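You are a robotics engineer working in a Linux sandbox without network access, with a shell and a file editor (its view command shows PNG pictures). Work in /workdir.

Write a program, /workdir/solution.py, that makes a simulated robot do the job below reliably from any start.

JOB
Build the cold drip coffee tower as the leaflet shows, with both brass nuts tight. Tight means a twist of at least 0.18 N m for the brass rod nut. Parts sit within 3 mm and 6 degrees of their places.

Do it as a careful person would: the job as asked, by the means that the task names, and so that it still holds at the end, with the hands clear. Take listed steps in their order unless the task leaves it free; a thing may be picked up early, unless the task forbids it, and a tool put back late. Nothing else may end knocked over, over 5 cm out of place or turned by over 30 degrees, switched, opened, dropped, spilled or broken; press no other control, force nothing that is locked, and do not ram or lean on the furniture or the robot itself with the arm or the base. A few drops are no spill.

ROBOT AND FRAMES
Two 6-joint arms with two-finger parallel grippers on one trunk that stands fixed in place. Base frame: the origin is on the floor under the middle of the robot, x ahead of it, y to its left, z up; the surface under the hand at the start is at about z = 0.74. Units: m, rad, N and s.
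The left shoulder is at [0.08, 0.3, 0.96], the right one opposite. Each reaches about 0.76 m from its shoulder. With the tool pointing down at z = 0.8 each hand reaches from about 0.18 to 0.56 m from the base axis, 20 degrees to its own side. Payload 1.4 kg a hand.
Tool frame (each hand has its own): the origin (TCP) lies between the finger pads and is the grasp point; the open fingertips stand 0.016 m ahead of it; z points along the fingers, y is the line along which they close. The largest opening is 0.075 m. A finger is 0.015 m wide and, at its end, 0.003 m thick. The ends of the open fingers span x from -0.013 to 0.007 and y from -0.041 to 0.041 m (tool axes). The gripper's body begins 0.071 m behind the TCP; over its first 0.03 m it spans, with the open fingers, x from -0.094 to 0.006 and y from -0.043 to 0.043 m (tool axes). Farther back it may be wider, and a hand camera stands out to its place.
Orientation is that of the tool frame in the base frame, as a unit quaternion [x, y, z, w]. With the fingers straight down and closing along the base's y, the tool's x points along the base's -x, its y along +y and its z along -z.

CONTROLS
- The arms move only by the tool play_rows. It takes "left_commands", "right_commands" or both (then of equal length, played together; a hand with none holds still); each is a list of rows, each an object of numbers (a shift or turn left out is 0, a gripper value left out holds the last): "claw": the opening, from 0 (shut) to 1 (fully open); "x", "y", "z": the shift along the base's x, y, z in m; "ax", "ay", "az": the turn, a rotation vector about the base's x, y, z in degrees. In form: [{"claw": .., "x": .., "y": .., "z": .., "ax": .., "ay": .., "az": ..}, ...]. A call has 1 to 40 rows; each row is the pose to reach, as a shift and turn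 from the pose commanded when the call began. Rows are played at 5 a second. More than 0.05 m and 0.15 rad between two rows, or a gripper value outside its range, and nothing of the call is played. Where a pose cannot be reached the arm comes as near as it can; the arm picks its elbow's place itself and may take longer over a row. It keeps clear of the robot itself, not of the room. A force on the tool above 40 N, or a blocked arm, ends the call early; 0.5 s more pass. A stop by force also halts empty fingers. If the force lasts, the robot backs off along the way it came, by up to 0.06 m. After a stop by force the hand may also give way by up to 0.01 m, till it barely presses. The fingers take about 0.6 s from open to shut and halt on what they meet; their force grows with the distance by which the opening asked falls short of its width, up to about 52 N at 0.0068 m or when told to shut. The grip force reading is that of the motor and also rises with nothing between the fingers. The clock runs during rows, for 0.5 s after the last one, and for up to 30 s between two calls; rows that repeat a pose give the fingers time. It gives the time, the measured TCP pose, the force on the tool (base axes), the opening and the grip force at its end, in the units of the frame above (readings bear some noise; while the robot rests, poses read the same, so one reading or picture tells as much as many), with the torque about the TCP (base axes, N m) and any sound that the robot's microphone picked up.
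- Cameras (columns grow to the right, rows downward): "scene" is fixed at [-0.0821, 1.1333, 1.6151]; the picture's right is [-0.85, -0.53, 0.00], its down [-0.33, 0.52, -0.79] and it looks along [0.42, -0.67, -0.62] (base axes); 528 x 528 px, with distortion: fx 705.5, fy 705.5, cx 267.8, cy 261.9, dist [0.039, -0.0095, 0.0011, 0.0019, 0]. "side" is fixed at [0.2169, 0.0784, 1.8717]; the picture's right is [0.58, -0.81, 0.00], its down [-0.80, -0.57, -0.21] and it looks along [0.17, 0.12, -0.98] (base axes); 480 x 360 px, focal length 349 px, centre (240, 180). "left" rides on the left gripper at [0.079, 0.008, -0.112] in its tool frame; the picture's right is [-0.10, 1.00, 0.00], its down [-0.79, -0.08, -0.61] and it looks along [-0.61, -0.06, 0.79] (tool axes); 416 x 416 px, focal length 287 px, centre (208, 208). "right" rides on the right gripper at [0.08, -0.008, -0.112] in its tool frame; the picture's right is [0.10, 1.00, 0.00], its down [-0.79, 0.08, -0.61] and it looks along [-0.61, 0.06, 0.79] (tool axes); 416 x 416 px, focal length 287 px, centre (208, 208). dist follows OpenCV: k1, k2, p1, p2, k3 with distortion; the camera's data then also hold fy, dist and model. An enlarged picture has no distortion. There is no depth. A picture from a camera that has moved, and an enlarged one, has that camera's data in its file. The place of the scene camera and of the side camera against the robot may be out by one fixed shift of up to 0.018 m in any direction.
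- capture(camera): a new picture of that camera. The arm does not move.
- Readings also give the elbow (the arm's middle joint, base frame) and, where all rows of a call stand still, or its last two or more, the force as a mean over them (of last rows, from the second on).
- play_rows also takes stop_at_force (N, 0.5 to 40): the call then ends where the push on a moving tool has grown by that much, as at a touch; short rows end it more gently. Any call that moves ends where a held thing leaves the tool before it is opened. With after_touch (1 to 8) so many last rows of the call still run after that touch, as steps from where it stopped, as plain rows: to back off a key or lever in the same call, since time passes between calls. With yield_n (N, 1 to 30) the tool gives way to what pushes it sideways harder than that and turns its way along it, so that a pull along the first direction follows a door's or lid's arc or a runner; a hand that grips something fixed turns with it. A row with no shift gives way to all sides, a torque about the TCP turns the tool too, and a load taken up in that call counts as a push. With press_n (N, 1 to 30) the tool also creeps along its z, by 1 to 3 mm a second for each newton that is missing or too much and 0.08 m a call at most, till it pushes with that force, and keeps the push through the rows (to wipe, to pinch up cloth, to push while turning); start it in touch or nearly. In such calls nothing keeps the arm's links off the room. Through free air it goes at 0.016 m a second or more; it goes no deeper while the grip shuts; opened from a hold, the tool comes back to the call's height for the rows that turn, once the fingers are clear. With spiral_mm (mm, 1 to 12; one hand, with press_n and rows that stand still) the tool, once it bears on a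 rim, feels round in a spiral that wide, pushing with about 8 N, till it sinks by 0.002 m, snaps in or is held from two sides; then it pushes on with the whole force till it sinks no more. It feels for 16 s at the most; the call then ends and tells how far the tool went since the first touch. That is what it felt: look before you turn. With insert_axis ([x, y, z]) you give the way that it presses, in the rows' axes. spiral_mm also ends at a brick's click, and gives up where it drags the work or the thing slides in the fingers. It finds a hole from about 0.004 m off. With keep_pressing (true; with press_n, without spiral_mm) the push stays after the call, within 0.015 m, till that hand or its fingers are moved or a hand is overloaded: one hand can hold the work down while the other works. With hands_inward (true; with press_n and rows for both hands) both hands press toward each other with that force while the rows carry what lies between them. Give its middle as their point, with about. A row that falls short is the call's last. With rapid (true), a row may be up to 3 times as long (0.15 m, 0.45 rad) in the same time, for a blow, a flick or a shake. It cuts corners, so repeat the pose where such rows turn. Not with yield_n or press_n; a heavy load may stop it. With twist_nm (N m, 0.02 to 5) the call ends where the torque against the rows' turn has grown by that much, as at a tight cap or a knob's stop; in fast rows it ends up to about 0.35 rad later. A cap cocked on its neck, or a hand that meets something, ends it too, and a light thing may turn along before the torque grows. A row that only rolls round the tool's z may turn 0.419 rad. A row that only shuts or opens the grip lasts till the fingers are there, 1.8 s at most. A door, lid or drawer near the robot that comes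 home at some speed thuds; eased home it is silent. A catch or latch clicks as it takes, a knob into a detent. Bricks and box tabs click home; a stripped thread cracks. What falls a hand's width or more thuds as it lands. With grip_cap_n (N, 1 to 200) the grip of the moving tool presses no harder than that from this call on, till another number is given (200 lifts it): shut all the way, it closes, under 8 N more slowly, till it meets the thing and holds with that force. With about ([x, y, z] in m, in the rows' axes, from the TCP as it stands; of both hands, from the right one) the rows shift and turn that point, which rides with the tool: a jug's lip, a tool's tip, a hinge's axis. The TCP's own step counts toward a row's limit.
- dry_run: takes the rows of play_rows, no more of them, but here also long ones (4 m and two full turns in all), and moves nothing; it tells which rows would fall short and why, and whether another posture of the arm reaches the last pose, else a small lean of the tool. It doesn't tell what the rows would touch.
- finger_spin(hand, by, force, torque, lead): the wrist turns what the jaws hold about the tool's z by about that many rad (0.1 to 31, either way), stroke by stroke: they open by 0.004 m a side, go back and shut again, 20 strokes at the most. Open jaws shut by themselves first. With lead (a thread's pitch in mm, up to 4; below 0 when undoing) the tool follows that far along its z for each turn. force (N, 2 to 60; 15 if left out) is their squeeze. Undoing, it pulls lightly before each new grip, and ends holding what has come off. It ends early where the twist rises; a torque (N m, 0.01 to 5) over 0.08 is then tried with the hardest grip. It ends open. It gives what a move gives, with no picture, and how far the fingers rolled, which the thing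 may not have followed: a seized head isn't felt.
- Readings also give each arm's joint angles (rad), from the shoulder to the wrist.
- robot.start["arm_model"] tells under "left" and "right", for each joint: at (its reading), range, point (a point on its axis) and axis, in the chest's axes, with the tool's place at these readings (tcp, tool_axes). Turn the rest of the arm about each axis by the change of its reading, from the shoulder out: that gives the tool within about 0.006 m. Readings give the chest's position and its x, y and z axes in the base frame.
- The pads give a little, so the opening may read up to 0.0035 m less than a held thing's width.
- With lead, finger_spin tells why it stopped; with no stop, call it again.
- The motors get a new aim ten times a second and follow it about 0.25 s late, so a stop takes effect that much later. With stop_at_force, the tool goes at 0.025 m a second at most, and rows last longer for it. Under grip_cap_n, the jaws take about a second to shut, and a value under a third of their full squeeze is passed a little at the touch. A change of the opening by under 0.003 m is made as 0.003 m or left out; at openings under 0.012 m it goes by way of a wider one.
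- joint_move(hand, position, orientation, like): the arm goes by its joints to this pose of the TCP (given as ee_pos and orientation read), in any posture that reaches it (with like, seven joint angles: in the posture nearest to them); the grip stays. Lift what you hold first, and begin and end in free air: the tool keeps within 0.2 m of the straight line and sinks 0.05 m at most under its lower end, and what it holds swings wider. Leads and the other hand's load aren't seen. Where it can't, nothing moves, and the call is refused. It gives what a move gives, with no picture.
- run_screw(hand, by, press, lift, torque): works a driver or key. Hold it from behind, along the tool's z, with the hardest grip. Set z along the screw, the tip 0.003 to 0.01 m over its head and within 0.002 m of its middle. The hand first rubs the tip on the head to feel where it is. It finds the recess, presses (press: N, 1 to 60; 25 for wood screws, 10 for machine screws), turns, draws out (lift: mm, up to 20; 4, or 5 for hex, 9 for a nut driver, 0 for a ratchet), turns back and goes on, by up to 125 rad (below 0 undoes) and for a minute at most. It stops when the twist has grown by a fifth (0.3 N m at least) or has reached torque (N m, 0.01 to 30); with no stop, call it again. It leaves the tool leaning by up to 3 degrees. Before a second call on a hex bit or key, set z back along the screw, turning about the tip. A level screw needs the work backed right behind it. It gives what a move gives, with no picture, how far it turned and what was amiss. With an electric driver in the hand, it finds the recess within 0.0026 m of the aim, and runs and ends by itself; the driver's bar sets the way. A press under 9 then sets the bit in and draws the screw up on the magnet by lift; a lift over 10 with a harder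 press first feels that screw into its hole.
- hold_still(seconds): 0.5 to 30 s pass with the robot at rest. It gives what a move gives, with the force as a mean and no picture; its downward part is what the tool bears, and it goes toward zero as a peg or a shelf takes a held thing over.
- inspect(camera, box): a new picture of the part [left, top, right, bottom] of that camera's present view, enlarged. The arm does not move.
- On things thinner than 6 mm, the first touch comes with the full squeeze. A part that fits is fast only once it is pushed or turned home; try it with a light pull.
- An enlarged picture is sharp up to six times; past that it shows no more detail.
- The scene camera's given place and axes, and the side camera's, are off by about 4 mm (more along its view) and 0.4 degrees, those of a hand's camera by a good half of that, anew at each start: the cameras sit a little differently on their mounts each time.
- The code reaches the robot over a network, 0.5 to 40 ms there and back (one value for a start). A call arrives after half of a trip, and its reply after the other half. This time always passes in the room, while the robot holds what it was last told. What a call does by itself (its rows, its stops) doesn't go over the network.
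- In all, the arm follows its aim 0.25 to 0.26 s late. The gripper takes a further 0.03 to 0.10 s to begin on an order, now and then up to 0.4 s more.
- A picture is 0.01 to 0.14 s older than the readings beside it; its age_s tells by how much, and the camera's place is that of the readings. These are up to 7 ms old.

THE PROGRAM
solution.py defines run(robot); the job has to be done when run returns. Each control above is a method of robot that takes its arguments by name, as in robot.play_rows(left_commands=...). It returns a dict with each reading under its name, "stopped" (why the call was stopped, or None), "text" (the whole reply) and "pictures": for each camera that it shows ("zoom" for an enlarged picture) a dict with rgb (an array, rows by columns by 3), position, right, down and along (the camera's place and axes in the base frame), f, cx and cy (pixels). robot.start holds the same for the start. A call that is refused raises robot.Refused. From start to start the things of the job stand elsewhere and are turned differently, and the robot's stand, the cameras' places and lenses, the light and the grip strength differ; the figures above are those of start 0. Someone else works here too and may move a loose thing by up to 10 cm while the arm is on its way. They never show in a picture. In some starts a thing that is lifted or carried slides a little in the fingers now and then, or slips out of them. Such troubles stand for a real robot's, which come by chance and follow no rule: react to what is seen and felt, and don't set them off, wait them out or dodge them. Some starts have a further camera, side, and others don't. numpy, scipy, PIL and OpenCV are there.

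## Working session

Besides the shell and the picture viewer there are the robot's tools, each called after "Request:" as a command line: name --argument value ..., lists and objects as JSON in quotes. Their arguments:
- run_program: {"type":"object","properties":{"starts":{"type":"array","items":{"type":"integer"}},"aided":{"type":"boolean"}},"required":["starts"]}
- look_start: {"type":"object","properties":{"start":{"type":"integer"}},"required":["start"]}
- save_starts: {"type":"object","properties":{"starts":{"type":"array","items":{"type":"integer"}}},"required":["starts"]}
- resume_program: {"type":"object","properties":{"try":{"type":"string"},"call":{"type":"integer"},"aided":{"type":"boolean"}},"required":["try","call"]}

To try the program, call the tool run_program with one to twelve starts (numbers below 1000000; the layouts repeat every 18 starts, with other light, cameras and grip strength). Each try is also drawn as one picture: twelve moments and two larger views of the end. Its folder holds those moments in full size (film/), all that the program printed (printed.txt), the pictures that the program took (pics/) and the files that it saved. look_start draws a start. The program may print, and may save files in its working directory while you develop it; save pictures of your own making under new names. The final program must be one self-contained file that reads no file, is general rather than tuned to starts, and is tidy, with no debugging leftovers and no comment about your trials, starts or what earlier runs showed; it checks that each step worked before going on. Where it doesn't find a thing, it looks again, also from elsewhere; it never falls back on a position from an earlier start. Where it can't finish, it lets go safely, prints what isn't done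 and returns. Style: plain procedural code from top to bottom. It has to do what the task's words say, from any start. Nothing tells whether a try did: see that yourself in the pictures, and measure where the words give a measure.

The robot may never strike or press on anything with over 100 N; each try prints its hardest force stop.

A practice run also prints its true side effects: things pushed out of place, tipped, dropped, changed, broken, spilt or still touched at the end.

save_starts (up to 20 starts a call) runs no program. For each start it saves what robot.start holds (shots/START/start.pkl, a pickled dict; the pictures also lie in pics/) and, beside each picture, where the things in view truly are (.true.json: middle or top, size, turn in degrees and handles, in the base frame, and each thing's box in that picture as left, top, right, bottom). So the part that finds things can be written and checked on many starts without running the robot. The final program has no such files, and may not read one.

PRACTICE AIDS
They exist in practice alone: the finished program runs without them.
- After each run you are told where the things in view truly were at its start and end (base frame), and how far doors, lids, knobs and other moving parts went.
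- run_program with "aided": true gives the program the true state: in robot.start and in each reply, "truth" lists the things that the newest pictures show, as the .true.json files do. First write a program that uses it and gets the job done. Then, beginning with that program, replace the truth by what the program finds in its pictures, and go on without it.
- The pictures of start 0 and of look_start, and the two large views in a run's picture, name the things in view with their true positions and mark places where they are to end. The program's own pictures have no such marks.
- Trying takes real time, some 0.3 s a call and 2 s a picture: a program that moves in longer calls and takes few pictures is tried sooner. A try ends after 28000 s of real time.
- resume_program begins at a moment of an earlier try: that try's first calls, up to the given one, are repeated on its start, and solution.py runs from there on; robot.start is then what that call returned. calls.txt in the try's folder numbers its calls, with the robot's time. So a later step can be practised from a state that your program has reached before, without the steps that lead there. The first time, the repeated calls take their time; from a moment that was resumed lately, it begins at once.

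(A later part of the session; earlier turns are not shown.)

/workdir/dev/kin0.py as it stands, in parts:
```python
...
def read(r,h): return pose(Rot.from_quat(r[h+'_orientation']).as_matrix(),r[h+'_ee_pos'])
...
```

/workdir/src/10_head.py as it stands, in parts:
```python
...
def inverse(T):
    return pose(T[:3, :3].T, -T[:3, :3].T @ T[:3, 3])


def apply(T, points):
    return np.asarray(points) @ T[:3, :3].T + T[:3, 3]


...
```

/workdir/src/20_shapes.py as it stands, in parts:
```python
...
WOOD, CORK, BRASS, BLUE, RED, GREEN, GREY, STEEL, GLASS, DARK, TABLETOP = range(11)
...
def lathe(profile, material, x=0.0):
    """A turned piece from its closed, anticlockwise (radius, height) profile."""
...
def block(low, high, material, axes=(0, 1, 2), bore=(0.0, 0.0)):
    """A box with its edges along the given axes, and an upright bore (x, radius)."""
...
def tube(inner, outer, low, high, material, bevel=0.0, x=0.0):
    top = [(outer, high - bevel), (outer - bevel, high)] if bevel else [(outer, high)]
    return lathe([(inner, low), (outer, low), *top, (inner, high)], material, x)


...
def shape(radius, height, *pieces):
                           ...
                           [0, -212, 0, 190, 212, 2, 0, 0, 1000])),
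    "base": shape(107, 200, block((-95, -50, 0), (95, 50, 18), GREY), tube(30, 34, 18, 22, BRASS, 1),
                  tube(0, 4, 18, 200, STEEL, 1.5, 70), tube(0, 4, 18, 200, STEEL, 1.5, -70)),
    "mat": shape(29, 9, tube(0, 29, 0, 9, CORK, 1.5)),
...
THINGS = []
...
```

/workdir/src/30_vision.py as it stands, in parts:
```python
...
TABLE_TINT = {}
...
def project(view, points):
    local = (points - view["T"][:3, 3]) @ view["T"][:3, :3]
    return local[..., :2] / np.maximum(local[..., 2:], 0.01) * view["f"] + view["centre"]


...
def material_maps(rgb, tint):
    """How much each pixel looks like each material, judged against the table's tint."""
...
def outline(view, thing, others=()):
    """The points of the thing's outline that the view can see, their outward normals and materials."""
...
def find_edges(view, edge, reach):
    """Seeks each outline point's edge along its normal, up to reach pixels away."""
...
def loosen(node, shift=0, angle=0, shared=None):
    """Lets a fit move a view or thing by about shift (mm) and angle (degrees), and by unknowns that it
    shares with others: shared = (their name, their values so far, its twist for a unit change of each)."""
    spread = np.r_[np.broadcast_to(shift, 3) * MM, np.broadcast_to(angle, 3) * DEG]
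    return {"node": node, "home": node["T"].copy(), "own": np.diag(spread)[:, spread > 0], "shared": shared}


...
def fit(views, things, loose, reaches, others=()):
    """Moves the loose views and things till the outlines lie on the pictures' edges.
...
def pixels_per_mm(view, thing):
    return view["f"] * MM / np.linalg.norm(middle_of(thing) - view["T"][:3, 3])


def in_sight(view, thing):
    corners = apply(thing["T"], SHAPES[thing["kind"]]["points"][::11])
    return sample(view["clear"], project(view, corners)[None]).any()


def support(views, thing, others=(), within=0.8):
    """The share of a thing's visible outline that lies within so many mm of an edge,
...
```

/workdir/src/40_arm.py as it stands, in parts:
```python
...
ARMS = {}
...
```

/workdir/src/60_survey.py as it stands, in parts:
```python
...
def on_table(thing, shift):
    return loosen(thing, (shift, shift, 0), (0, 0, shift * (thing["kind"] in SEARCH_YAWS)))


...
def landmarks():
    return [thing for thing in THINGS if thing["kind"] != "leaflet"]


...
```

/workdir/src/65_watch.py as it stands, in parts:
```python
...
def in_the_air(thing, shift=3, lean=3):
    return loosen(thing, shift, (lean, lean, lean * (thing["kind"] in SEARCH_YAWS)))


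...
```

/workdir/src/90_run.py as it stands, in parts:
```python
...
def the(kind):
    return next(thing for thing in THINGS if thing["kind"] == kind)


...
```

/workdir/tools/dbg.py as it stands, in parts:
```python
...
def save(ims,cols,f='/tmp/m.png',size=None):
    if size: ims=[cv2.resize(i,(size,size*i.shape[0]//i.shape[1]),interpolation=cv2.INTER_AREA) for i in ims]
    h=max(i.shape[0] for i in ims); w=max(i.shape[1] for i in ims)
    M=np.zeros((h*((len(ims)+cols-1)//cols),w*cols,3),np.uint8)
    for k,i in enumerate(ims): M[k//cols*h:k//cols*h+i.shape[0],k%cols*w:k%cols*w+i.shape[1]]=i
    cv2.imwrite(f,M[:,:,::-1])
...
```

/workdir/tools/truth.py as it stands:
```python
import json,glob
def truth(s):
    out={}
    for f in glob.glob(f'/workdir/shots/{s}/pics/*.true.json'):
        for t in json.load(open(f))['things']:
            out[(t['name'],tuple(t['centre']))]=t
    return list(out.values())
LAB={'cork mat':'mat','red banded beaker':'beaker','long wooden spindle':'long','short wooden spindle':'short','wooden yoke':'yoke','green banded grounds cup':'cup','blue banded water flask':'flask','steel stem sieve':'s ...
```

```bash
cd /workdir && tail -n +76 runs/009_start0/log.txt | cut -c1-240 | grep -v 'settle\|opening' | head -60; ls runs/009_start0/*.jpg | tr '\n' ' ' | sed 's#runs/009_start0/##g'
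```

```text
 324   583 ==== STEP 2 ('long', 1, 18, 200, 200) real 881
 324   583 plan long [660.  532.5 740. ] ('left', 'tilt 43', True) 0.9s
 330   599  refit long 1.00 [ 369.6 -204.1    0. ] lean [0. 0.] yaw -89.9 moved [-0.1  0.1  0.   0.   0.   0. ] le 1.00/0.6 [-0.   0.8  0.2] sc 1.00/1.0 [-0.1  0.1  0.1] si 1.00/0.6 [-0.2  0.1 -0. ]
 335   604  refit long 0.81 [ 369.9 -205.2    0. ] lean [0. 0.] yaw -89.9 moved [1.1 0.3 0.  0.  0.  0. ] le 0.81/0.9 [0.5 1.1 0.3]
 344   614 pick True
 347   618  refit long 0.97 [ 69.    4.8 220.3] lean [-0.2 -0.4] yaw -120.1 moved [-1.6  2.1  2.7  1.   0.3  0. ] le 0.96/0.8 [-0.6 -0.1  0.2] sc 1.00/0.6 [ 0.5 -0.1 -0.3]
 356   625  refit long 0.98 [ 70.6  -0.4 203.4] lean [ 0.  -0.1] yaw -120.0 moved [ 0.1  0.6  0.  -0.1 -0.1  0. ] le 0.98/0.8 [-0.8  0.6  0.4] sc 0.98/0.5 [ 0.5 -0.1 -0.2]
 368   642  lower to 174 True 4 [  6.8  -0.3 167.2   0.1  -1.4   0.1] F [9.0, 0.1, 3.8]
 373   653  lower to 139 False 5 [ 28.    0.8 164.3  -0.3  -7.6   1. ] F [3.4, 0.0, 9.2]
 377   657  refit long 0.99 [ 68.2  11.  221.5] lean [ 0.4 -7.7] yaw -119.8 moved [-11.8  -0.5   1.9  -0.1   7.7   0. ] le 0.98/0.8 [-0.1  0.  -0.5] sc 1.00/0.6 [ 0.5 -0.1 -0.3]
 389   667  refit long 0.99 [ 70.4  13.9 205.8] lean [-0.2 -8.1] yaw -120.1 moved [-11.4  -0.1   0.7   0.3   7.6  -0. ] le 0.98/0.8 [ 0.1 -0.7 -0.9] sc 1.00/0.5 [ 0.5 -0.1 -0.3]
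 403   679  refit long 0.96 [ 71.1  -0.1 203.9] lean [-1.  -0.7] yaw -119.9 moved [-0.4  1.1 -0.4  0.2  0.7  0. ] le 0.93/0.8 [-0.4  0.3 -1.2] sc 1.00/0.5 [ 0.4 -0.1 -0.3]
 411   690  lower to 174 True 3 [  3.4  -0.6 168.9   0.2  -0.4   0.1] F [7.1, -0.1, -0.3]
 416   702  lower to 139 False 5 [ 17.6  -1.4 155.7  -0.1  -5.3   0.7] F [2.9, 1.4, 3.7]
 420   705  refit long 0.97 [ 70.2  12.8 216.8] lean [-1.3 -8.1] yaw -120.5 moved [-11.8  -0.    1.6   0.9   7.5   0. ] le 0.94/0.7 [ 0.3 -1.3 -1.1] sc 1.00/0.6 [ 0.4 -0.1 -0.3]
 430   714  refit long 0.99 [ 71.1   2.8 202.8] lean [ 0.1 -1.3] yaw -120.0 moved [-2.5  0.8  0.6  0.3  1.2  0. ] le 0.99/0.7 [-0.5 -0.7 -0.5] sc 1.00/0.5 [ 0.3 -0.1 -0.3]
 439   720  refit long 0.99 [ 70.7  -0.6 203.6] lean [ 0.1 -0.4] yaw -119.8 moved [ 0.5  0.8 -0.2  0.1  0.   0. ] le 0.98/0.6 [-0.3  0.1 -0.6] sc 1.00/0.5 [ 0.3 -0.1 -0.3]
 450   734  lower to 174 True 3 [  2.6  -0.6 169.9   0.3  -1.1   0.1] F [8.9, -0.1, 2.4]
 451   736  lower to 139 True 1 [ -2.    0.4 132.6   0.2   0.4  -0.1] F [-1.4, 0.5, 4.4]
 452   737  lower to 104 True 1 [-4.8  2.3 95.   0.3  1.2  0. ] F [-1.2, -0.8, 5.1]
 453   739  lower to 69 True 1 [-3.6  0.8 64.9  0.2  0.2 -0.1] F [0.7, 1.2, 5.2]
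 454   740  lower to 34 True 1 [-4.5  1.  28.7  0.2  0.6  0. ] F [1.4, 0.2, 5.3]
 455   742  lower to 0 True 1 [-2.6  0.3  0.1  0.  -0.4 -0. ] F [-0.1, -1.2, 7.9]
 458   747 put True
 459   747  refit long 0.87 [69.4  1.8 18. ] lean [-0.6 -0.3] yaw -120.0 moved [ 0.7 -0.9 -0.1  0.6  0.7 -0. ] sc 0.87/0.8 [ 0.2  0.  -0.3]
 459   747 seated True
 459   747 ==== STEP 3 ('long', -1, 18, 200, 200) real 1167
 459   747 plan long [565.9  11.4 740. ] ('left', 'tilt 43', True) 1.0s
 462   752  refit long 0.99 [-150.8 -110.7    0. ] lean [0. 0.] yaw -89.9 moved [-0.2  0.8  0.   0.   0.   0. ] le 1.00/0.5 [-0.7 -0.5  0.4] sc 0.98/0.9 [ 0.4 -0.  -0.1]
 466   755  refit long 1.00 [-151.8 -110.9    0. ] lean [0. 0.] yaw -89.9 moved [ 0.3 -1.   0.   0.   0.   0. ] le 1.00/0.9 [-0.   0.1 -0. ]
 477   768 pick True
 480   770  refit long 1.00 [-73.4   2.7 216.6] lean [ 1.  -0.5] yaw -95.6 moved [-2.2 -2.5  1.2 -0.9 -0.1  0. ] le 1.00/0.9 [-1.9 -1.7  0.4] sc 1.00/0.8 [-1.2 -1.2  0.7]
 489   777  refit long 1.00 [-69.6  -0.4 205.4] lean [ 0.1 -0.2] yaw -96.2 moved [ 0.5  0.3 -0.1  0.1  0.1  0. ] le 1.00/0.9 [-1.5 -1.4  0.4] sc 1.00/0.8 [-1.2 -1.1  0.7]
 495   790  lower to 174 False 5 [ 15.5  -4.4 182.2  -1.6  -3.8   0.4] F [5.9, -2.1, 5.1]
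 499   793  refit long 0.99 [-64.7  10.6 220.2] lean [-4.6 -8.2] yaw -101.8 moved [-11.5   5.3   0.8   4.5   8.3  -0. ] le 0.98/0.8 [-0.6 -3.1 -0.4] sc 1.00/0.7 [-1.2 -1.1  0.7]
 514   806  refit long 0.99 [-65.9   9.1 206.2] lean [-2.3 -5.8] yaw -101.8 moved [-8.5  3.6  0.5  2.4  5.7 -0. ] le 1.00/0.7 [-1.3 -2.5 -0.6] sc 0.99/0.7 [-1.2 -1.1  0.7]
 525   815  refit long 1.00 [-66.1   8.  206.3] lean [-2.4 -4.8] yaw -101.9 moved [-7.6  4.1 -0.2  2.5  4.9 -0. ] le 1.00/0.7 [-1.3 -2.3 -0.9] sc 1.00/0.7 [-1.2 -1.1  0.7]
 531   820  refit long 1.00 [-68.7   1.2 204.6] lean [-0.8 -0.6] yaw -102.2 moved [-1.2  1.8  0.5  0.7  0.7 -0. ] le 1.00/0.7 [-1.4 -1.4 -0.4] sc 1.00/0.7 [-1.2 -1.1  0.6]
 534   821  refit long 0.99 [-69.7   0.3 206.4] lean [-0.6 -0.5] yaw -102.1 moved [ 0.1  0.2  0.7  0.2  0.1 -0. ] le 0.99/0.7 [-1.3 -1.2  0.3] sc 1.00/0.7 [-1.2 -1.1  0.6]
 535   823  lower to 174 True 1 [  0.6  -0.1 171.2   0.    0.1  -0.1] F [0.5, -0.3, 4.9]
 536   825  lower to 139 True 1 [ -0.2  -0.7 133.6  -0.    0.3   0.2] F [1.0, 0.5, 3.5]
 537   826  lower to 104 True 1 [  0.4   0.1 101.    0.2   0.   -0.2] F [-0.5, -0.3, 4.1]
 538   828  lower to 69 True 1 [ 0.9  0.1 68.1 -0.2 -0.2  0.2] F [1.1, 0.1, 4.9]
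 539   830  lower to 34 True 1 [ 0.1 -0.1 30.6 -0.1  0.1  0.1] F [0.8, 0.3, 5.7]
 541   833  lower to 0 True 2 [ 1.7 -2.2  1.5 -0.4 -0.7  0. ] F [-13.1, 6.5, 11.4]
 544   838 put True
 545   838  refit long 0.78 [-70.1  -5.6  18.5] lean [-0.1  0.2] yaw -102.0 moved [ 3.9  2.1 -1.   0.5  0.6  0. ] sc 0.78/0.8 [ 2.   1.3 -0.1]
 545   838 seated False
 545   838 ==== STEP 4 ('yoke', 0, 106, 200, 200) real 1334
 545   838 plan yoke [510.8 422.3 740. ] ('left', 'tilt 22', True) 0.9s
 549   843  refit yoke 0.95 [259.3 -55.3   0. ] lean [0. 0.] yaw -88.0 moved [0.1 0.1 0.  0.  0.  0.1] le 0.91/0.8 [ 1.1  0.1 -0.5] sc 0.99/0.8 [-0.1  0.1  0.1] si 0.95/0.3 [ 0.4 -0.   0.2]
 553   847  refit yoke 0.91 [258.3 -54.6   0. ] lean [0. 0.] yaw -88.0 moved [-0.7 -1.   0.   0.   0.   0.1] le 0.91/0.9 [ 0.2 -0.9 -1. ]
 562   856 pick True
 566   862  refit yoke 0.99 [ -2.5  -3.2 220. ] lean [0.5 0.8] yaw 179.0 moved [ 1.9  0.6 -0.6 -0.5 -0.5 -0.4] le 0.99/0.8 [ 2.2  0.6 -0. ] sc 1.00/0.6 [ 2.   1.3 -0. ] si 0.93/0.1 [1.3 0.1 0.3]
 573   868  refit yoke 1.00 [ -0.9   0.5 204.4] lean [ 0.4 -0.3] yaw 179.8 moved [-0.1 -0.7 -0.3 -0.2 -0.  -0.2] le 1.00/0.8 [ 2.1 -0.2 -0.5] sc 1.00/0.6 [ 2.   1.3 -0.1]
 583   880  lower to 86 True 3 [-0.4  1.1 82.2  0.   0.1  1. ] F [9.6, -1.6, 3.9]
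 588   892  lower to 51 False 5 [ 3.   0.1 74.9 -1.8 -2.4  2.5] F [3.7, 0.9, 12.5]
 592   895  refit yoke 0.95 [  7.9  18.1 200.1] lean [11.4  1.6] yaw 179.1 moved [ -1.9   0.5   2.2 -13.7  -7.   -0.1] le 0.91/0.7 [-0.5  1.1 -3. ] sc 0.99/0.7 [-0.3  1.8 -2.2]
 600   902  refit yoke 0.97 [ -1.7  -1.8 207.4] lean [3.5 1.8] yaw -179.9 moved [ 1.5 -1.9  2.7 -3.6 -2.   0. ] le 0.95/0.7 [ 0.9 -0.3  0. ] sc 1.00/0.8 [0.7 0.3 0.3]
 606   906  refit yoke 0.99 [  0.6  -0.6 204.4] lean [0.4 0.6] yaw -179.9 moved [ 0.7  0.7  0.3 -0.  -0.   0.1] le 0.98/0.7 [1.6 0.5 0.4] sc 1.00/0.8 [0.8 0.4 0.3]
o0141_mat.jpg o0147_mat.jpg o0154_mat.jpg o0160_mat.jpg o0166_mat.jpg o0171_beaker.jpg o0179_beaker.jpg o0188_beaker.jpg o0195_beaker.jpg o0211_beaker.jpg o0218_beaker.jpg o0233_beaker.jpg o0248_beaker.jpg o0263_beaker.jpg o0298_beaker.jpg o0306_beaker.jpg o0324_beaker.jpg o0330_long.jpg o0335_long.jpg o0347_long.jpg o0356_long.jpg o0377_long.jpg o0389_long.jpg o0403_long.jpg o0420_long.jpg o0430_long.jpg o0439_long.jpg o0459_long.jpg o0462_long.jpg o0466_long.jpg o0480_long.jpg o0489_long.jpg o0499_long.jpg o0514_long.jpg o0525_long.jpg o0531_long.jpg o0534_long.jpg o0545_long.jpg o0549_yoke.jpg o0553_yoke.jpg o0566_yoke.jpg o0573_yoke.jpg o0592_yoke.jpg o0600_yoke.jpg o0606_yoke.jpg 
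```

View /workdir/runs/009_start0/film.png

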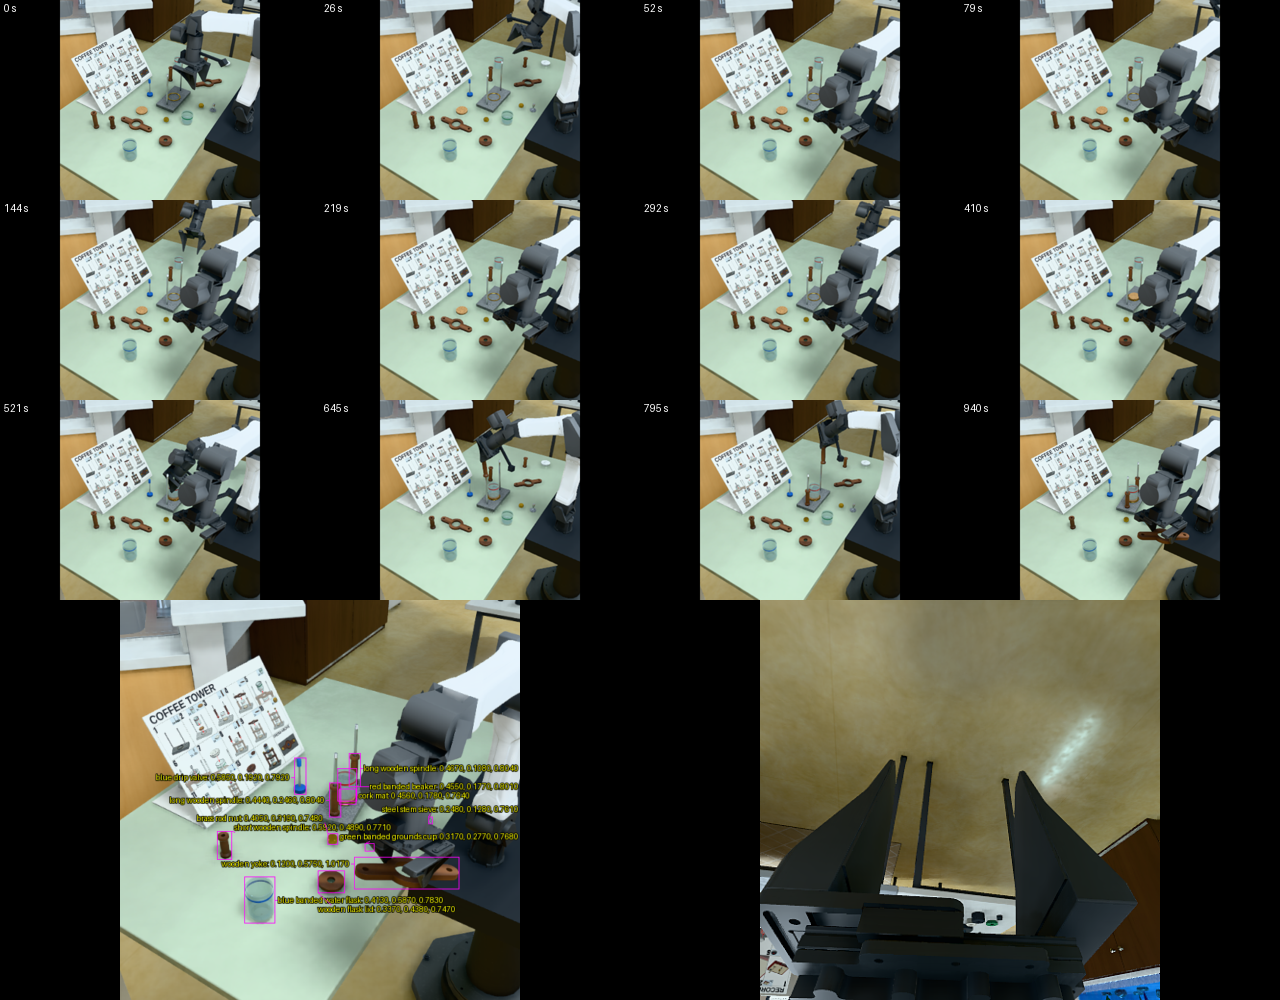

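```bash
cd /workdir && sed -n 84,100p runs/009_start0/log.txt | cut -c1-110; cd runs/009_start0; python3 -c "
import cv2,numpy as np
I=[cv2.imread(f) for f in ['o0356_long.jpg','o0389_long.jpg']]
cv2.imwrite('/tmp/m.png',np.vstack(I))"
```

```text
 347   618  refit long 0.97 [ 69.    4.8 220.3] lean [-0.2 -0.4] yaw -120.1 moved [-1.6  2.1  2.7  1.   0.3  0
 354   625  settle 7 [ 0.3 -0.  -1.6  0.1  0.2 -0. ]
 356   625  refit long 0.98 [ 70.6  -0.4 203.4] lean [ 0.  -0.1] yaw -120.0 moved [ 0.1  0.6  0.  -0.1 -0.1  0
 364   633  settle 8 [ 0.3  0.  -1.9  0.   0.1 -0. ]
 368   642  lower to 174 True 4 [  6.8  -0.3 167.2   0.1  -1.4   0.1] F [9.0, 0.1, 3.8]
 373   653  lower to 139 False 5 [ 28.    0.8 164.3  -0.3  -7.6   1. ] F [3.4, 0.0, 9.2]
 377   657  refit long 0.99 [ 68.2  11.  221.5] lean [ 0.4 -7.7] yaw -119.8 moved [-11.8  -0.5   1.9  -0.1   7
 387   667  settle 10 [-2.5  0.5  0.1 -0.1  0.6  0.1]
 389   667  refit long 0.99 [ 70.4  13.9 205.8] lean [-0.2 -8.1] yaw -120.1 moved [-11.4  -0.1   0.7   0.3   7
 401   679  settle 12 [ 0.5  0.1 -0.7  0.8 -0.   0.1]
 403   679  refit long 0.96 [ 71.1  -0.1 203.9] lean [-1.  -0.7] yaw -119.9 moved [-0.4  1.1 -0.4  0.2  0.7  0
 408   684  settle 5 [-0.2 -0.1 -0.7  0.3  0.2 -0.1]
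 411   690  lower to 174 True 3 [  3.4  -0.6 168.9   0.2  -0.4   0.1] F [7.1, -0.1, -0.3]
 416   702  lower to 139 False 5 [ 17.6  -1.4 155.7  -0.1  -5.3   0.7] F [2.9, 1.4, 3.7]
 420   705  refit long 0.97 [ 70.2  12.8 216.8] lean [-1.3 -8.1] yaw -120.5 moved [-11.8  -0.    1.6   0.9   7
 428   714  settle 8 [-0.3  0.2 -2.7 -0.3  0.2 -0. ]
 430   714  refit long 0.99 [ 71.1   2.8 202.8] lean [ 0.1 -1.3] yaw -120.0 moved [-2.5  0.8  0.6  0.3  1.2  0
```

View /tmp/m.png

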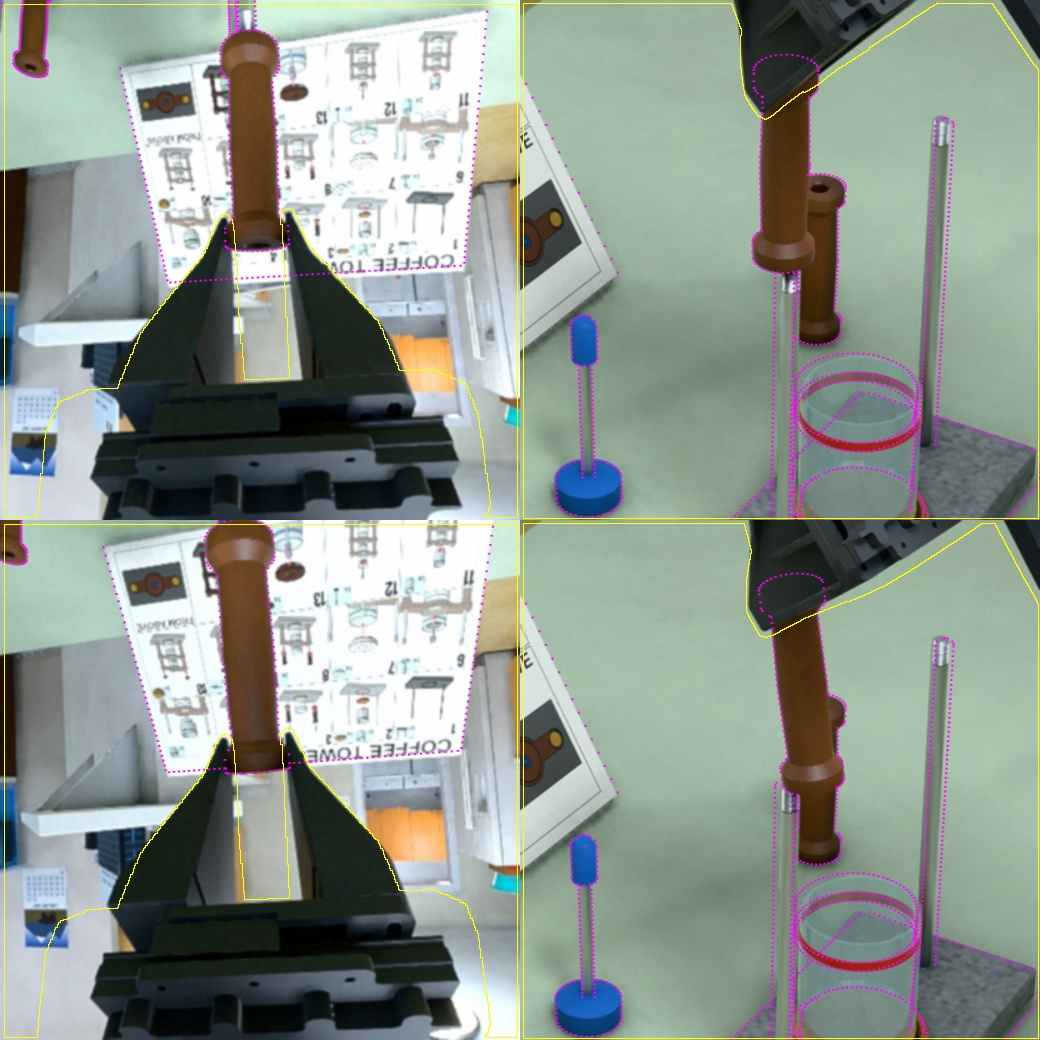

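```bash
cd /workdir && cat >> tools/dbg.py <<'E'
def load(f):
    D=pickle.load(open(glob.glob(f)[0],'rb')); TABLE_TINT.update(D['tint']); ARMS.update(D['arms']); THINGS[:]=D['things']; V=[]
    for v in D['views']:
        rgb=cv2.imdecode(v['jpg'],1).astype(np.float32); h,w=rgb.shape[:2]
        V.append(dict(v,rgb=cv2.GaussianBlur(rgb,(0,0),.7),raw=rgb,maps=material_maps(rgb,TABLE_TINT[v['camera']]),clear=np.unpackbits(v['clear'])[:h*w].reshape(h,w)))
    return V,D
def crop(view,things,p,r,size=400,dots=True):
    c=project(view,np.array(p,float)); k=size/(2*r*view['f']/np.linalg.norm(p-view['T'][:3,3]))
    M=np.array([[k,0,size/2-k*c[0]],[0,k,size/2-k*c[1]]]); I=cv2.warpAffine(np.clip(view.get('raw',view['rgb']),0,255).astype(np.uint8),M,(size,size),flags=cv2.INTER_CUBIC)
    for t in things if dots else []:
        for q in project(view,outline(view,t,things)[0])*k+M[:,2]:
            if abs(q).max()<5000: cv2.circle(I,tuple((q*16).round().astype(int)),12,(255,0,255),-1,cv2.LINE_AA,4)
    return I
E
cat > /tmp/t.py <<'E'
exec(open('/workdir/tools/dbg.py').read())
for f in ['runs/009_start4/v0107*','runs/009_start0/v0166*','runs/009_start0/v0324*']:
    V,D=load(f); print([t for t in D['truth'] if 'mat' in t['name']])
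for s in (4,0):
    V,D=load('runs/009_start%d/v*_survey.pkl'%s)
    tr=[t for f in glob.glob('shots/%d/pics/*.true.json'%s) for t in (lambda j:j if isinstance(j,list) else j['things'])(json.load(open(f)))]
    for t in THINGS:
        c=[np.array(u['centre'][:2]) for u in tr if LAB[u['name']]==t['kind']]
        if c: c=min(c,key=lambda c:np.linalg.norm(c-t['T'][:2,3])); print(t['kind'][:4],c,((t['T'][:2,3]-c)*1e3).round(1),end='; ')
    print()
V,D=load('runs/009_start4/v*_survey.pkl'); b=the('base')
C=sorted([v for v in V if support([v],b)[1]>.7],key=lambda v:-pixels_per_mm(v,b)); print([(v['camera'],round(pixels_per_mm(v,b),2)) for v in C])
save([crop(v,[b],apply(b['T'],[0,0,.09]),.15,600) for v in C[:4]],2)
E
python3 /tmp/t.py; cat tools/shapefit.py
```

```text
[{'name': 'cork mat', 'centre': [0.456, 0.059, 0.764], 'size': [0.058, 0.058, 0.009], 'yaw': -76.0, 'tilt': 0, 'foot_top_z': [0.76, 0.769]}]
[{'name': 'cork mat', 'centre': [0.454, 0.159, 0.764], 'size': [0.058, 0.058, 0.009], 'yaw': -135.0, 'tilt': 0, 'foot_top_z': [0.76, 0.769]}]
[{'name': 'cork mat', 'centre': [0.455, 0.16, 0.764], 'size': [0.058, 0.058, 0.009], 'yaw': -144.0, 'tilt': 0, 'foot_top_z': [0.76, 0.769]}]
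yoke [0.56 0.23] [ 5.  -0.4]; yoke [ 0.48 -0.17] [ 2.2 -3.9]; long [ 0.41 -0.26] [ 0.7 -3.5]; long [0.56 0.33] [5.6 0. ]; shor [ 0.62 -0.23] [ 2.3 -4.9]; shor [0.55 0.13] [ 4.3 -1.4]; lid [0.4  0.47] [4.6 1.5]; mat [0.52 0.51] [5.6 1.5]; spre [ 0.35 -0.36] [ 0.1 -4.9]; valv [ 0.56 -0.18] [ 2.4 -4. ]; flas [0.75 0.31] [ 6.4 -0.9]; beak [ 0.55 -0.42] [ 1.4 -5.9]; cup [0.32 0.29] [3.1 0.6]; nut [0.35 0.07] [ 2.3 -1.3]; nut [ 0.35 -0.01] [ 1.4 -1.9]; siev [0.36 0.16] [ 2.9 -0.3]; 
yoke [0.51 0.42] [0.8 4.3]; long [0.66 0.53] [1.  5.5]; shor [0.59 0.49] [0.5 5.2]; spre [ 0.36 -0.33] [353.8 755.9]; valv [0.58 0.19] [0.9 3.8]; flas [0.41 0.59] [0.4 5.3]; nut [0.41 0.32] [0.3 4.1]; long [0.56 0.01] [0.9 2.4]; lid [0.34 0.44] [-0.7  4.5]; mat [0.55 0.32] [0.6 4.6]; cup [0.32 0.28] [-0.5  3.8]; nut [0.31 0.13] [-0.4  2.6]; yoke [ 0.37 -0.08] [-0.8  2.2]; siev [0.25 0.13] [-1.2  2.9]; beak [ 0.6  -0.14] [1.5 1.9]; shor [ 0.46 -0.24] [-0.1  1.6]; 
[('scene', np.float64(1.36)), ('side', np.float64(1.07)), ('left', np.float64(0.92)), ('right', np.float64(0.91)), ('right', np.float64(0.89)), ('left', np.float64(0.81)), ('left', np.float64(0.73)), ('left', np.float64(0.6)), ('right', np.float64(0.57))]
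exec(open('/workdir/tools/dbg.py').read())
OUT=pickle.load(open('/tmp/cal.pkl','rb')); R={}
for s in (7,13,3):
    D=pickle.load(open(f'runs/006_start{s}/log.pkl','rb'))
    for c,p in D['start']['pictures'].items(): TABLE_TINT[c]=table_tint(p['rgb'])
    b,Ts=pickle.load(open(f'/tmp/base{s}.pkl','rb')); b['T']=upright(*b['T'][:2,3],TABLE,90*DEG)
    things=from_truth(D['start']['truth'])+[b]; V=[]; V2=[]
    for c,T in zip(('scene','side'),Ts):
        v=make_view(join_tiles(D['tiles'][c],D['start']['pictures'][c],3),c); v['T']=T; V.append(v)
    for h in HANDS:
        W=[w for w in D['views']+D['small'] if w['h']==h]
        dark=np.percentile(np.array([w['pic']['rgb'].max(2) for w in W[:24]]),70,axis=0)<100
        dark=cv2.dilate(cv2.morphologyEx(dark.astype(np.uint8),cv2.MORPH_CLOSE,np.ones((21,21))),np.ones((9,9)))
        for k,(w,o) in enumerate(zip(W,OUT[s,h][1])):
            if o['nt']<5 or (k>=24 and len(sys.argv)<2): continue
            v=make_view(w['pic'],h); v['clear'][dark>0]=0; v['T']=o['Tcam']; v['o']=o; (V if k<24 else V2).append(v)
    fit(V,things,[loosen(v,15,3) for v in V]+[loosen(t,(.4,.4,0) if t is not b else (5,5,0),(0,0,1 if t['kind'] in('base','yoke') else 0)) for t in things],[4,3,2,2])
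    for v in V2: fit([v],things,[loosen(v,15,3)],[4,3,2,2])
    print(b['T'][:3,3]*1e3,yaw_of(b['T'])/DEG)
    pickle.dump((b,[v['T'] for v in V[:2]]),open(f'/tmp/base{s}.pkl','wb'))
    for v in V[2:]+V2: v['o']['Tcam']=v['T']
    for v in V:
        for t in things:
            k=pixels_per_mm(v,t)
            if k<.7 or not in_sight(v,t): continue
            e=outline(v,t,things); m=find_edges(v,e,int(3*k+1))
            if not m or not len(m['points']): continue
            idx=[np.abs(e[0]-p).sum(1).argmin() for p in m['points']]
            P=apply(inverse(t['T']),m['points'])*1e3; N=e[1][idx]@t['T'][:3,:3]
            for p,n,o,mat in zip(P,N,m['offset']/k,m['material']):
                if t['kind'] in('base','yoke') and mat!=GREY and abs(p[0])>60: p[0]-=70*np.sign(p[0])
                r=np.hypot(*p[:2]); nr=(n[:2]@p[:2])/r
                if t['kind']=='base' and mat==GREY: r=95 if abs(p[0])>94.9 else 50; nr=np.hypot(*n[:2])
                if t['kind']=='yoke' and abs(abs(p[1])-15)<.001: r=15.1; nr=abs(n[1])
                side=abs(n[2])<.06
                R.setdefault((t['kind'],int(mat),-1 if side else round(p[2]),round(r) if side else round(float(r),1)),[]).append((nr,n[2],o,k))
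pickle.dump(OUT,open('/tmp/cal.pkl','wb'))
last=None
for key in sorted(R):
    A=np.array(R[key])
    if len(A)<25: continue
    w=A[:,3].copy()
    for _ in range(8):
        x=np.linalg.solve((A[:,:2].T*w)@A[:,:2]+.5*np.eye(2),(A[:,:2].T*w)@A[:,2]); e=A[:,2]-A[:,:2]@x; w=A[:,3]/(1+(e/.5)**2)
    if key[0]!=last: print('\n'+key[0],end=': '); last=key[0]
    print(f"m{key[1]} r{key[3]}{x[0]:+.1f}"+(f" z{key[2]}{x[1]:+.1f}" if key[2]>=0 else '')+f" ({np.median(abs(e)):.1f})",end='; ')
```

View /tmp/m.png

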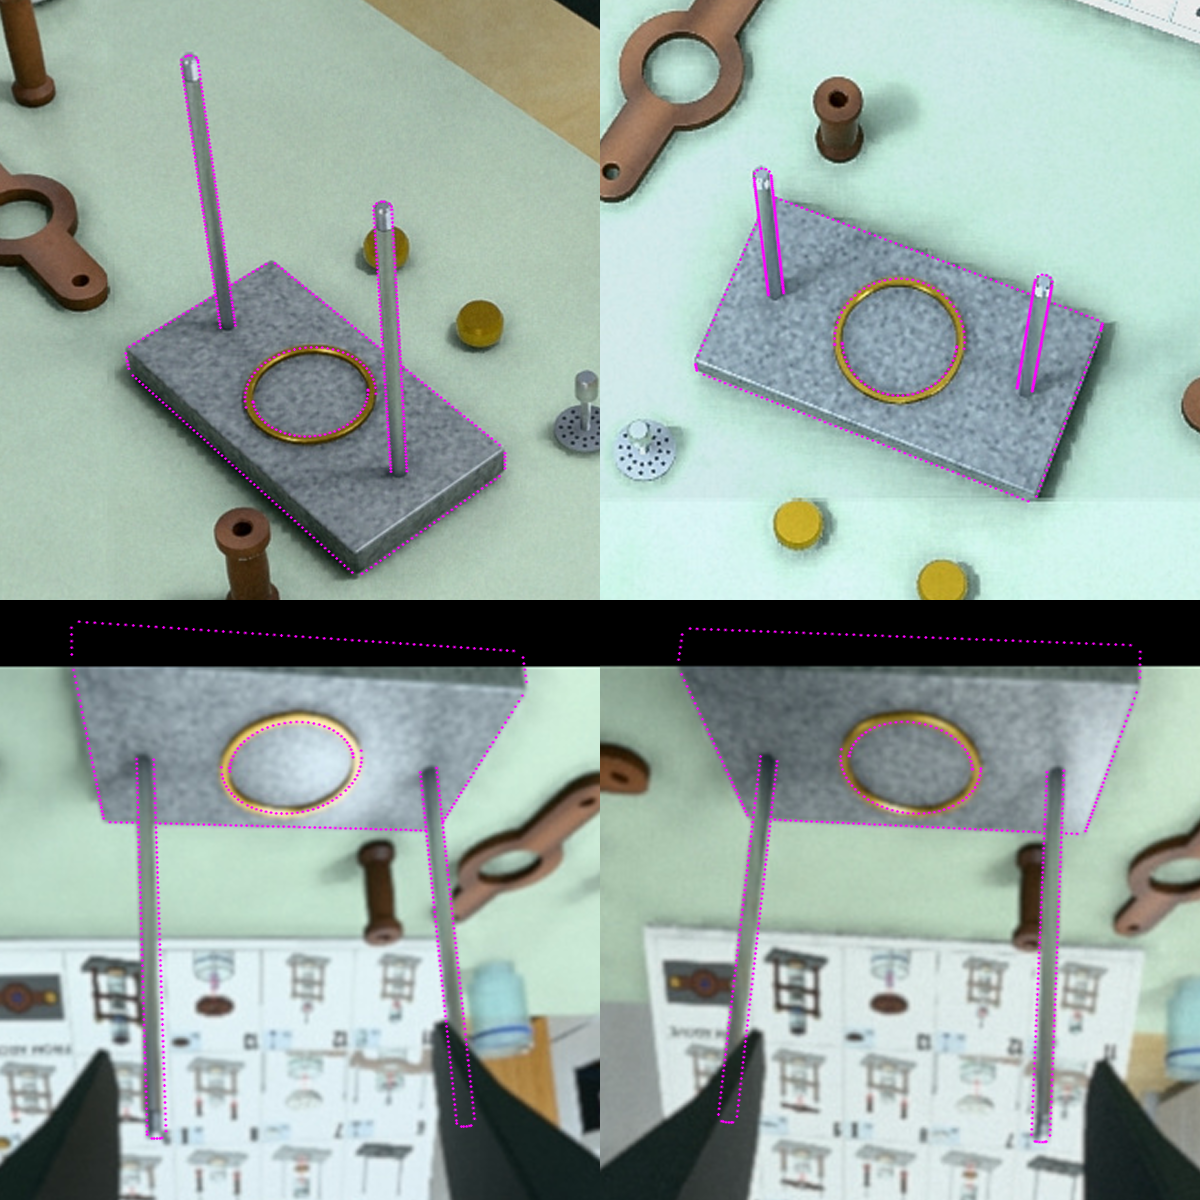

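```bash
cd /workdir && python3 - <<'E'
s=open('src/20_shapes.py').read()
s=s.replace('''block((-95, -50, 0), (95, 50, 18), GREY), tube(30, 34, 18, 22, BRASS, 1),
                  tube(0, 4, 18, 200, STEEL, 1.5, 70), tube(0, 4, 18, 200, STEEL, 1.5, -70)),''','''block((-95, -50, 0), (95, 50, 19), GREY),
                  lathe([(32 + 2 * np.cos(a), 22 + 2 * np.sin(a)) for a in (np.arange(8) + 0.5) * np.pi / 4], BRASS),
                  tube(0, 4, 20, 200, STEEL, 1.5, 70), tube(0, 4, 20, 200, STEEL, 1.5, -70)),''')
open('src/20_shapes.py','w').write(s)
E
cat >> tools/dbg.py <<'E'
def residuals(R,V,things,kinds):
    for v in V:
        for t in things:
            k=pixels_per_mm(v,t)
            if t['kind'] not in kinds or k<.8 or not in_sight(v,t): continue
            e=outline(v,t,things); m=find_edges(v,e,int(3*k+1))
            if not m or not len(m['points']): continue
            idx=[np.abs(e[0]-p).sum(1).argmin() for p in m['points']]
            P=apply(inverse(t['T']),m['points'])*1e3; N=e[1][idx]@t['T'][:3,:3]
            for p,n,o,mat in zip(P,N,m['offset']/k,m['material']):
                if t['kind'] in('base','yoke') and mat!=GREY and abs(p[0])>50: p[0]-=70*np.sign(p[0])
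                r=np.hypot(*p[:2]); nr=(n[:2]@p[:2])/r
                if t['kind']=='base' and mat==GREY: r=95 if abs(p[0])>94.2 else 50; nr=np.hypot(*n[:2])
                if t['kind']=='yoke' and abs(abs(p[1])-15)<.001: r=15.1; nr=abs(n[1])
                side=abs(n[2])<.06
                R.setdefault((t['kind'],int(mat),-1 if side else round(p[2],1),round(float(r),1)),[]).append((nr,n[2],o,k))
def report(R):
    last=None
    for key in sorted(R):
        A=np.array(R[key])
        if len(A)<25: continue
        w=A[:,3].copy()
        for _ in range(8):
            x=np.linalg.solve((A[:,:2].T*w)@A[:,:2]+.5*np.eye(2),(A[:,:2].T*w)@A[:,2]); e=A[:,2]-A[:,:2]@x; w=A[:,3]/(1+(e/.5)**2)
        if key[0]!=last: print('\n'+key[0],end=': '); last=key[0]
        print(f"m{key[1]} r{key[3]}{x[0]:+.1f}"+(f" z{key[2]}{x[1]:+.1f}" if key[2]>=0 else '')+f" ({np.median(abs(e)):.1f})",end='; ')
    print()
E
cat > /tmp/t.py <<'E'
exec(open('/workdir/tools/dbg.py').read())
R={}
V,D=load('runs/009_start4/v*_survey.pkl'); things=landmarks()
W=load('runs/009_start4/v0091*')[0]+load('runs/009_start4/v0079*')[0][:0]
b=[t for t in things if t['kind']=='base'][0]
fit(V,things,[loosen(v,3,.5) for v in V]+[on_table(t,3) for t in things],[3,2,2])
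residuals(R,V,things,['base']); report(R)
V,D=load('runs/009_start0/v0356*'); v=V[1]; b=the('base')
V2,D2=load('runs/009_start4/v0107*'); b2=the('base')
for VV,DD in ((V,D),(V2,D2)):
    T=[t for t in DD['things'] if t['kind']!='leaflet']
    fit(VV,T,[loosen(v,1,.1) for v in VV]+[on_table(t,3) for t in T if t['kind']=='base']+[in_the_air(DD['thing'])],[4,3,2,2])
save([crop(v,[b],apply(b['T'],[-.07,0,.19]),.02,500),crop(V2[1],[b2,D2['thing']],apply(b2['T'],[0,0,.02]),.045,500)],2)
E
python3 /tmp/t.py
```

```text
base: m2 r32.8+0.6 z20.2-0.9 (0.3); m2 r30.2-0.6 z21.2+0.7 (0.4); m2 r33.8+0.8 z21.2+1.5 (0.4); m2 r30.2-0.4 z22.8-0.5 (0.2); m2 r33.8+0.5 z22.8-0.2 (0.1); m6 r95.0+0.5 (0.2); m6 r50.0-1.4 z0.0-0.3 (1.0); m6 r50.0-0.3 z19.0+0.2 (0.2); m6 r95.0-0.0 z19.0+0.0 (0.2); m7 r4.0-0.2 (0.5); m7 r4.0-0.3 z20.0+0.3 (0.5); m7 r2.5+0.3 z200.0+1.1 (1.3); 
```

View /tmp/m.png

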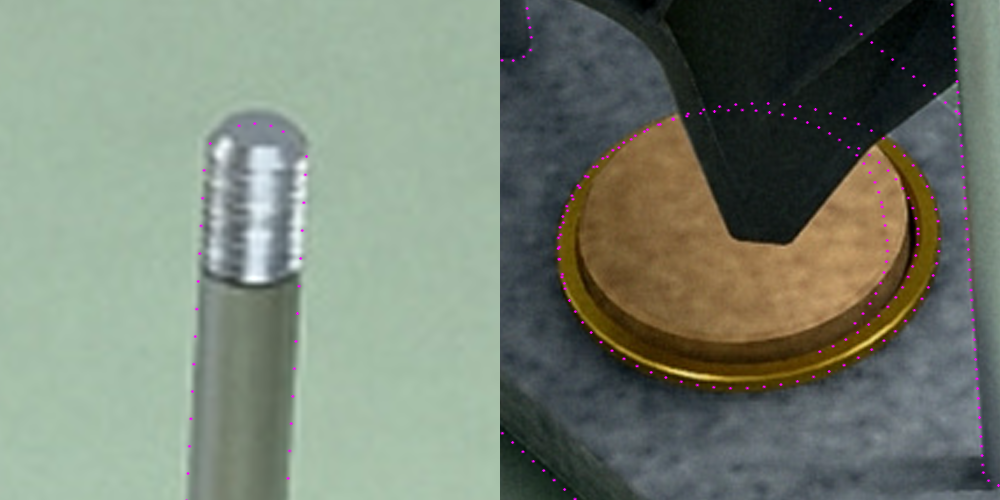

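```bash
cd /workdir && cat > /tmp/t.py <<'E'
exec(open('/workdir/tools/dbg.py').read())
M=[m for m in pickle.load(open('runs/009_start4/moves.pkl','rb')) if 75<m['call']<148]
np.set_printoptions(precision=0,formatter={'float':lambda x:'%4.0f'%x})
for m in M[:52]:
    print(m['call'],m['hand'][0],'want',np.clip((m['path'][-1]-m['q0'])*1e3,-999,999),'err',(m['q1']-m['path'][-1])*1e3,'lag',m['lag']*1e3)
E
python3 /tmp/t.py
```

```text
76 l want [-911  773  -66 -942   18   23] err [  -2   -3   -2    2    5    7] lag [ -10   28  -21  -28   19   14]
80 l want [   3   58   31  -87   -4   -6] err [   2   -4   11   -8    2   -3] lag [  10   31    6  -21  -25  -17]
81 l want [   0    0    0   -6    2    0] err [   1   -1    1   -0   -3   -0] lag [   6   23    4  -20   22  -12]
82 l want [   0    0    0    0    5    0] err [   1   -0    0    0   -3    0] lag [   6   22    4  -14   25  -12]
84 l want [  -1   30   -6  -17   -3    5] err [   1   -1    4    4   -1    2] lag [   6   32  -26  -25  -24   12]
85 l want [   0    0    0  -10    3    0] err [   1   -0    1   -5    3    1] lag [   5   23  -18  -19   21    8]
86 l want [   0    0    0    4    0    0] err [  -0   -0   -1    2    0   -0] lag [   6   23  -17   21   15    8]
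88 l want [  -0  -82  -31  114   -0   -0] err [  -2   15   -4    1   -0    0] lag [   7  -40  -21   20   15    7]
89 l want [-999 -142  212  -72 -116 -240] err [  -2   -7    0    4    6    5] lag [  13   32  -24   19   17   16]
92 l want [   3   34   30  -70   -3   -6] err [   2    9   -8   13    0   -5] lag [  12   23   25  -39  -23  -15]
93 l want [  -2   -9    8  -13   -0    5] err [  -8    7    0   -0   -4   -5] lag [  -4  -32   25  -39  -12   22]
94 l want [   8   -7   -0    0    4    5] err [  -0    8   -1   -3   -4    2] lag [  12  -40   18  -24   21   20]
95 l want [   0   -8    1    3    4   -2] err [   1   -6    7   -3   -2   -2] lag [   7  -33   10   22   23  -13]
96 l want [   0    0    0   -3    3    0] err [   0    1    0   -9    2   -3] lag [   7  -24   10  -29   21   -6]
97 l want [   0    0    0    8   -1    4] err [   0    1   -1    0   -0    0] lag [   7  -24   11   21  -23   20]
100 l want [   0    0    0    0   -5    0] err [  -0    0    0   -0   -0   -0] lag [   7  -23   10   15  -23   14]
101 l want [   1   24   -4  -14    3    3] err [  -3   -6   -4    1   -1    2] lag [  15   29  -21  -30   23   18]
102 l want [   3   13    6  -10    1   -2] err [  -2  -12   -1    1    1    1] lag [  14   36   26  -31   21  -14]
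105 l want [   1  -65  -30   95    0    1] err [   1   -4    9   -9   -0    2] lag [   1  -30  -33   30  -12    3]
108 l want [ 999 -618 -148  999   78  218] err [   1    7   -1    1   -1    3] lag [  11   18  -23   22   25   18]
109 r want [ 999  712 -128 -809  -46  -62] err [  -2   -6   10  -12   -4   -4] lag [  14   31  -34  -14  -18  -15]
113 r want [   2   21   31  -44    4    4] err [  -2    4   16    2    1    1] lag [  15   28    1  -16   23   20]
114 r want [   2   -4  -16   -2   -1   -1] err [   3    3   -2   -6    0    3] lag [  12  -28  -32  -10  -18  -18]
115 r want [   0    0    0    7    8    0] err [   1    1    0   -9    1   -2] lag [   7  -20  -23   32   22  -10]
116 r want [   0    0    0    8    3    0] err [  -1   -0    0   -7    1   -0] lag [   8  -19  -23   39   21  -10]
117 r want [   0    0    0    7   -3    0] err [   1    0   -0   10    4    0] lag [   7  -20  -22   29  -22  -10]
118 r want [   0    0    0   -9    0    0] err [  -1    0   -0    6    0   -0] lag [   8  -20  -22  -16  -16  -10]
119 r want [   0    0    0   -5   -2    0] err [  -0    0   -0    5   -5   -0] lag [   8  -20  -22  -21  -17  -10]
120 r want [   0    0    0   -5    4    0] err [   0   -1    0   -1   -2    0] lag [   8  -19  -22  -20   24  -10]
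122 r want [  -3   61   41 -103   -8    0] err [   4   -0  -11    5    7   -0] lag [ -16   28   12  -24  -24  -10]
123 r want [  -4    0   11   -5   -7    0] err [  -1   -1  -10    3   -1   -0] lag [ -15   20   22  -27  -23  -10]
124 r want [   1    1   10   -3    1    0] err [  -2   -1    4   -2    0   -0] lag [  -9   19   18  -25   23  -10]
125 r want [   0    0    0   -4   -5    0] err [   0    0    2   -7    1    0] lag [ -10   19   11  -19  -24  -10]
126 r want [   0    0    0    3    0    0] err [  -0   -0    0   12    0   -0] lag [  -9   19   11   17  -17  -10]
127 r want [   0    0    0  -12    0    0] err [  -0    0    0    2    0   -0] lag [  -9   19   11  -20  -17  -10]
129 r want [   0  -88  -65  153    0    0] err [   0   17  -11    0   -0   -0] lag [ -10  -45  -21   17  -17  -10]
130 r want [ 999  191 -373  270  321  670] err [   0   -1    4   -6   -2   -5] lag [ -12   26  -28  -20   26  -15]
133 r want [  -2   12   37  -45   -2    6] err [   2   -3   11    8   -1    5] lag [ -14   29    6  -28  -22   16]
134 r want [  -2    3  -11   -8    1   -5] err [  -4    9  -15    5    1    4] lag [ -10   20  -13  -34   25  -19]
135 r want [   0    0    0    7  -12   -4] err [  -1    1   -2    3   -1   -3] lag [  -6   13   -7   20  -21  -15]
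136 r want [   0    0    0    0   -2    0] err [   0   -0    0    3    0    2] lag [  -6   14   -8   12  -22  -13]
137 r want [   0    0    0   -3    0    0] err [  -1    0   -0   -4   -1   -0] lag [  -6   14   -7  -30  -14  -11]
138 r want [   0    0    0    4    0    0] err [   0   -0   -0   -1    0   -0] lag [  -6   14   -7   21  -14  -11]
141 r want [   0    0    0    0    4    0] err [  -0   -0    0    1   -4   -0] lag [  -6   14   -8   14   29  -10]
142 r want [   0    0    0   -1    3    0] err [   0    1   -1    6    2    0] lag [  -6   14   -7    9   28  -11]
143 r want [   0    0    0   -5    0    0] err [   1   -0    0   -3    4   -0] lag [  -6   14   -7  -26   15  -11]
144 r want [   0    0    0    3   -3    0] err [  -0    0    0    2   -0   -2] lag [  -6   14   -8   19  -21   -8]
145 r want [   0    0    0   -2    0    0] err [  -0    0   -0    4   -2    2] lag [  -6   14   -7  -30  -13  -11]
146 r want [   0    0    0   -3    0    0] err [  -0   -0   -0   -6    0   -0] lag [  -5   14   -7  -24  -13  -10]
147 r want [   0    0    0    7    0    0] err [   0    1    1    2   -0   -2] lag [  -6   14   -8   18  -13   -8]
```

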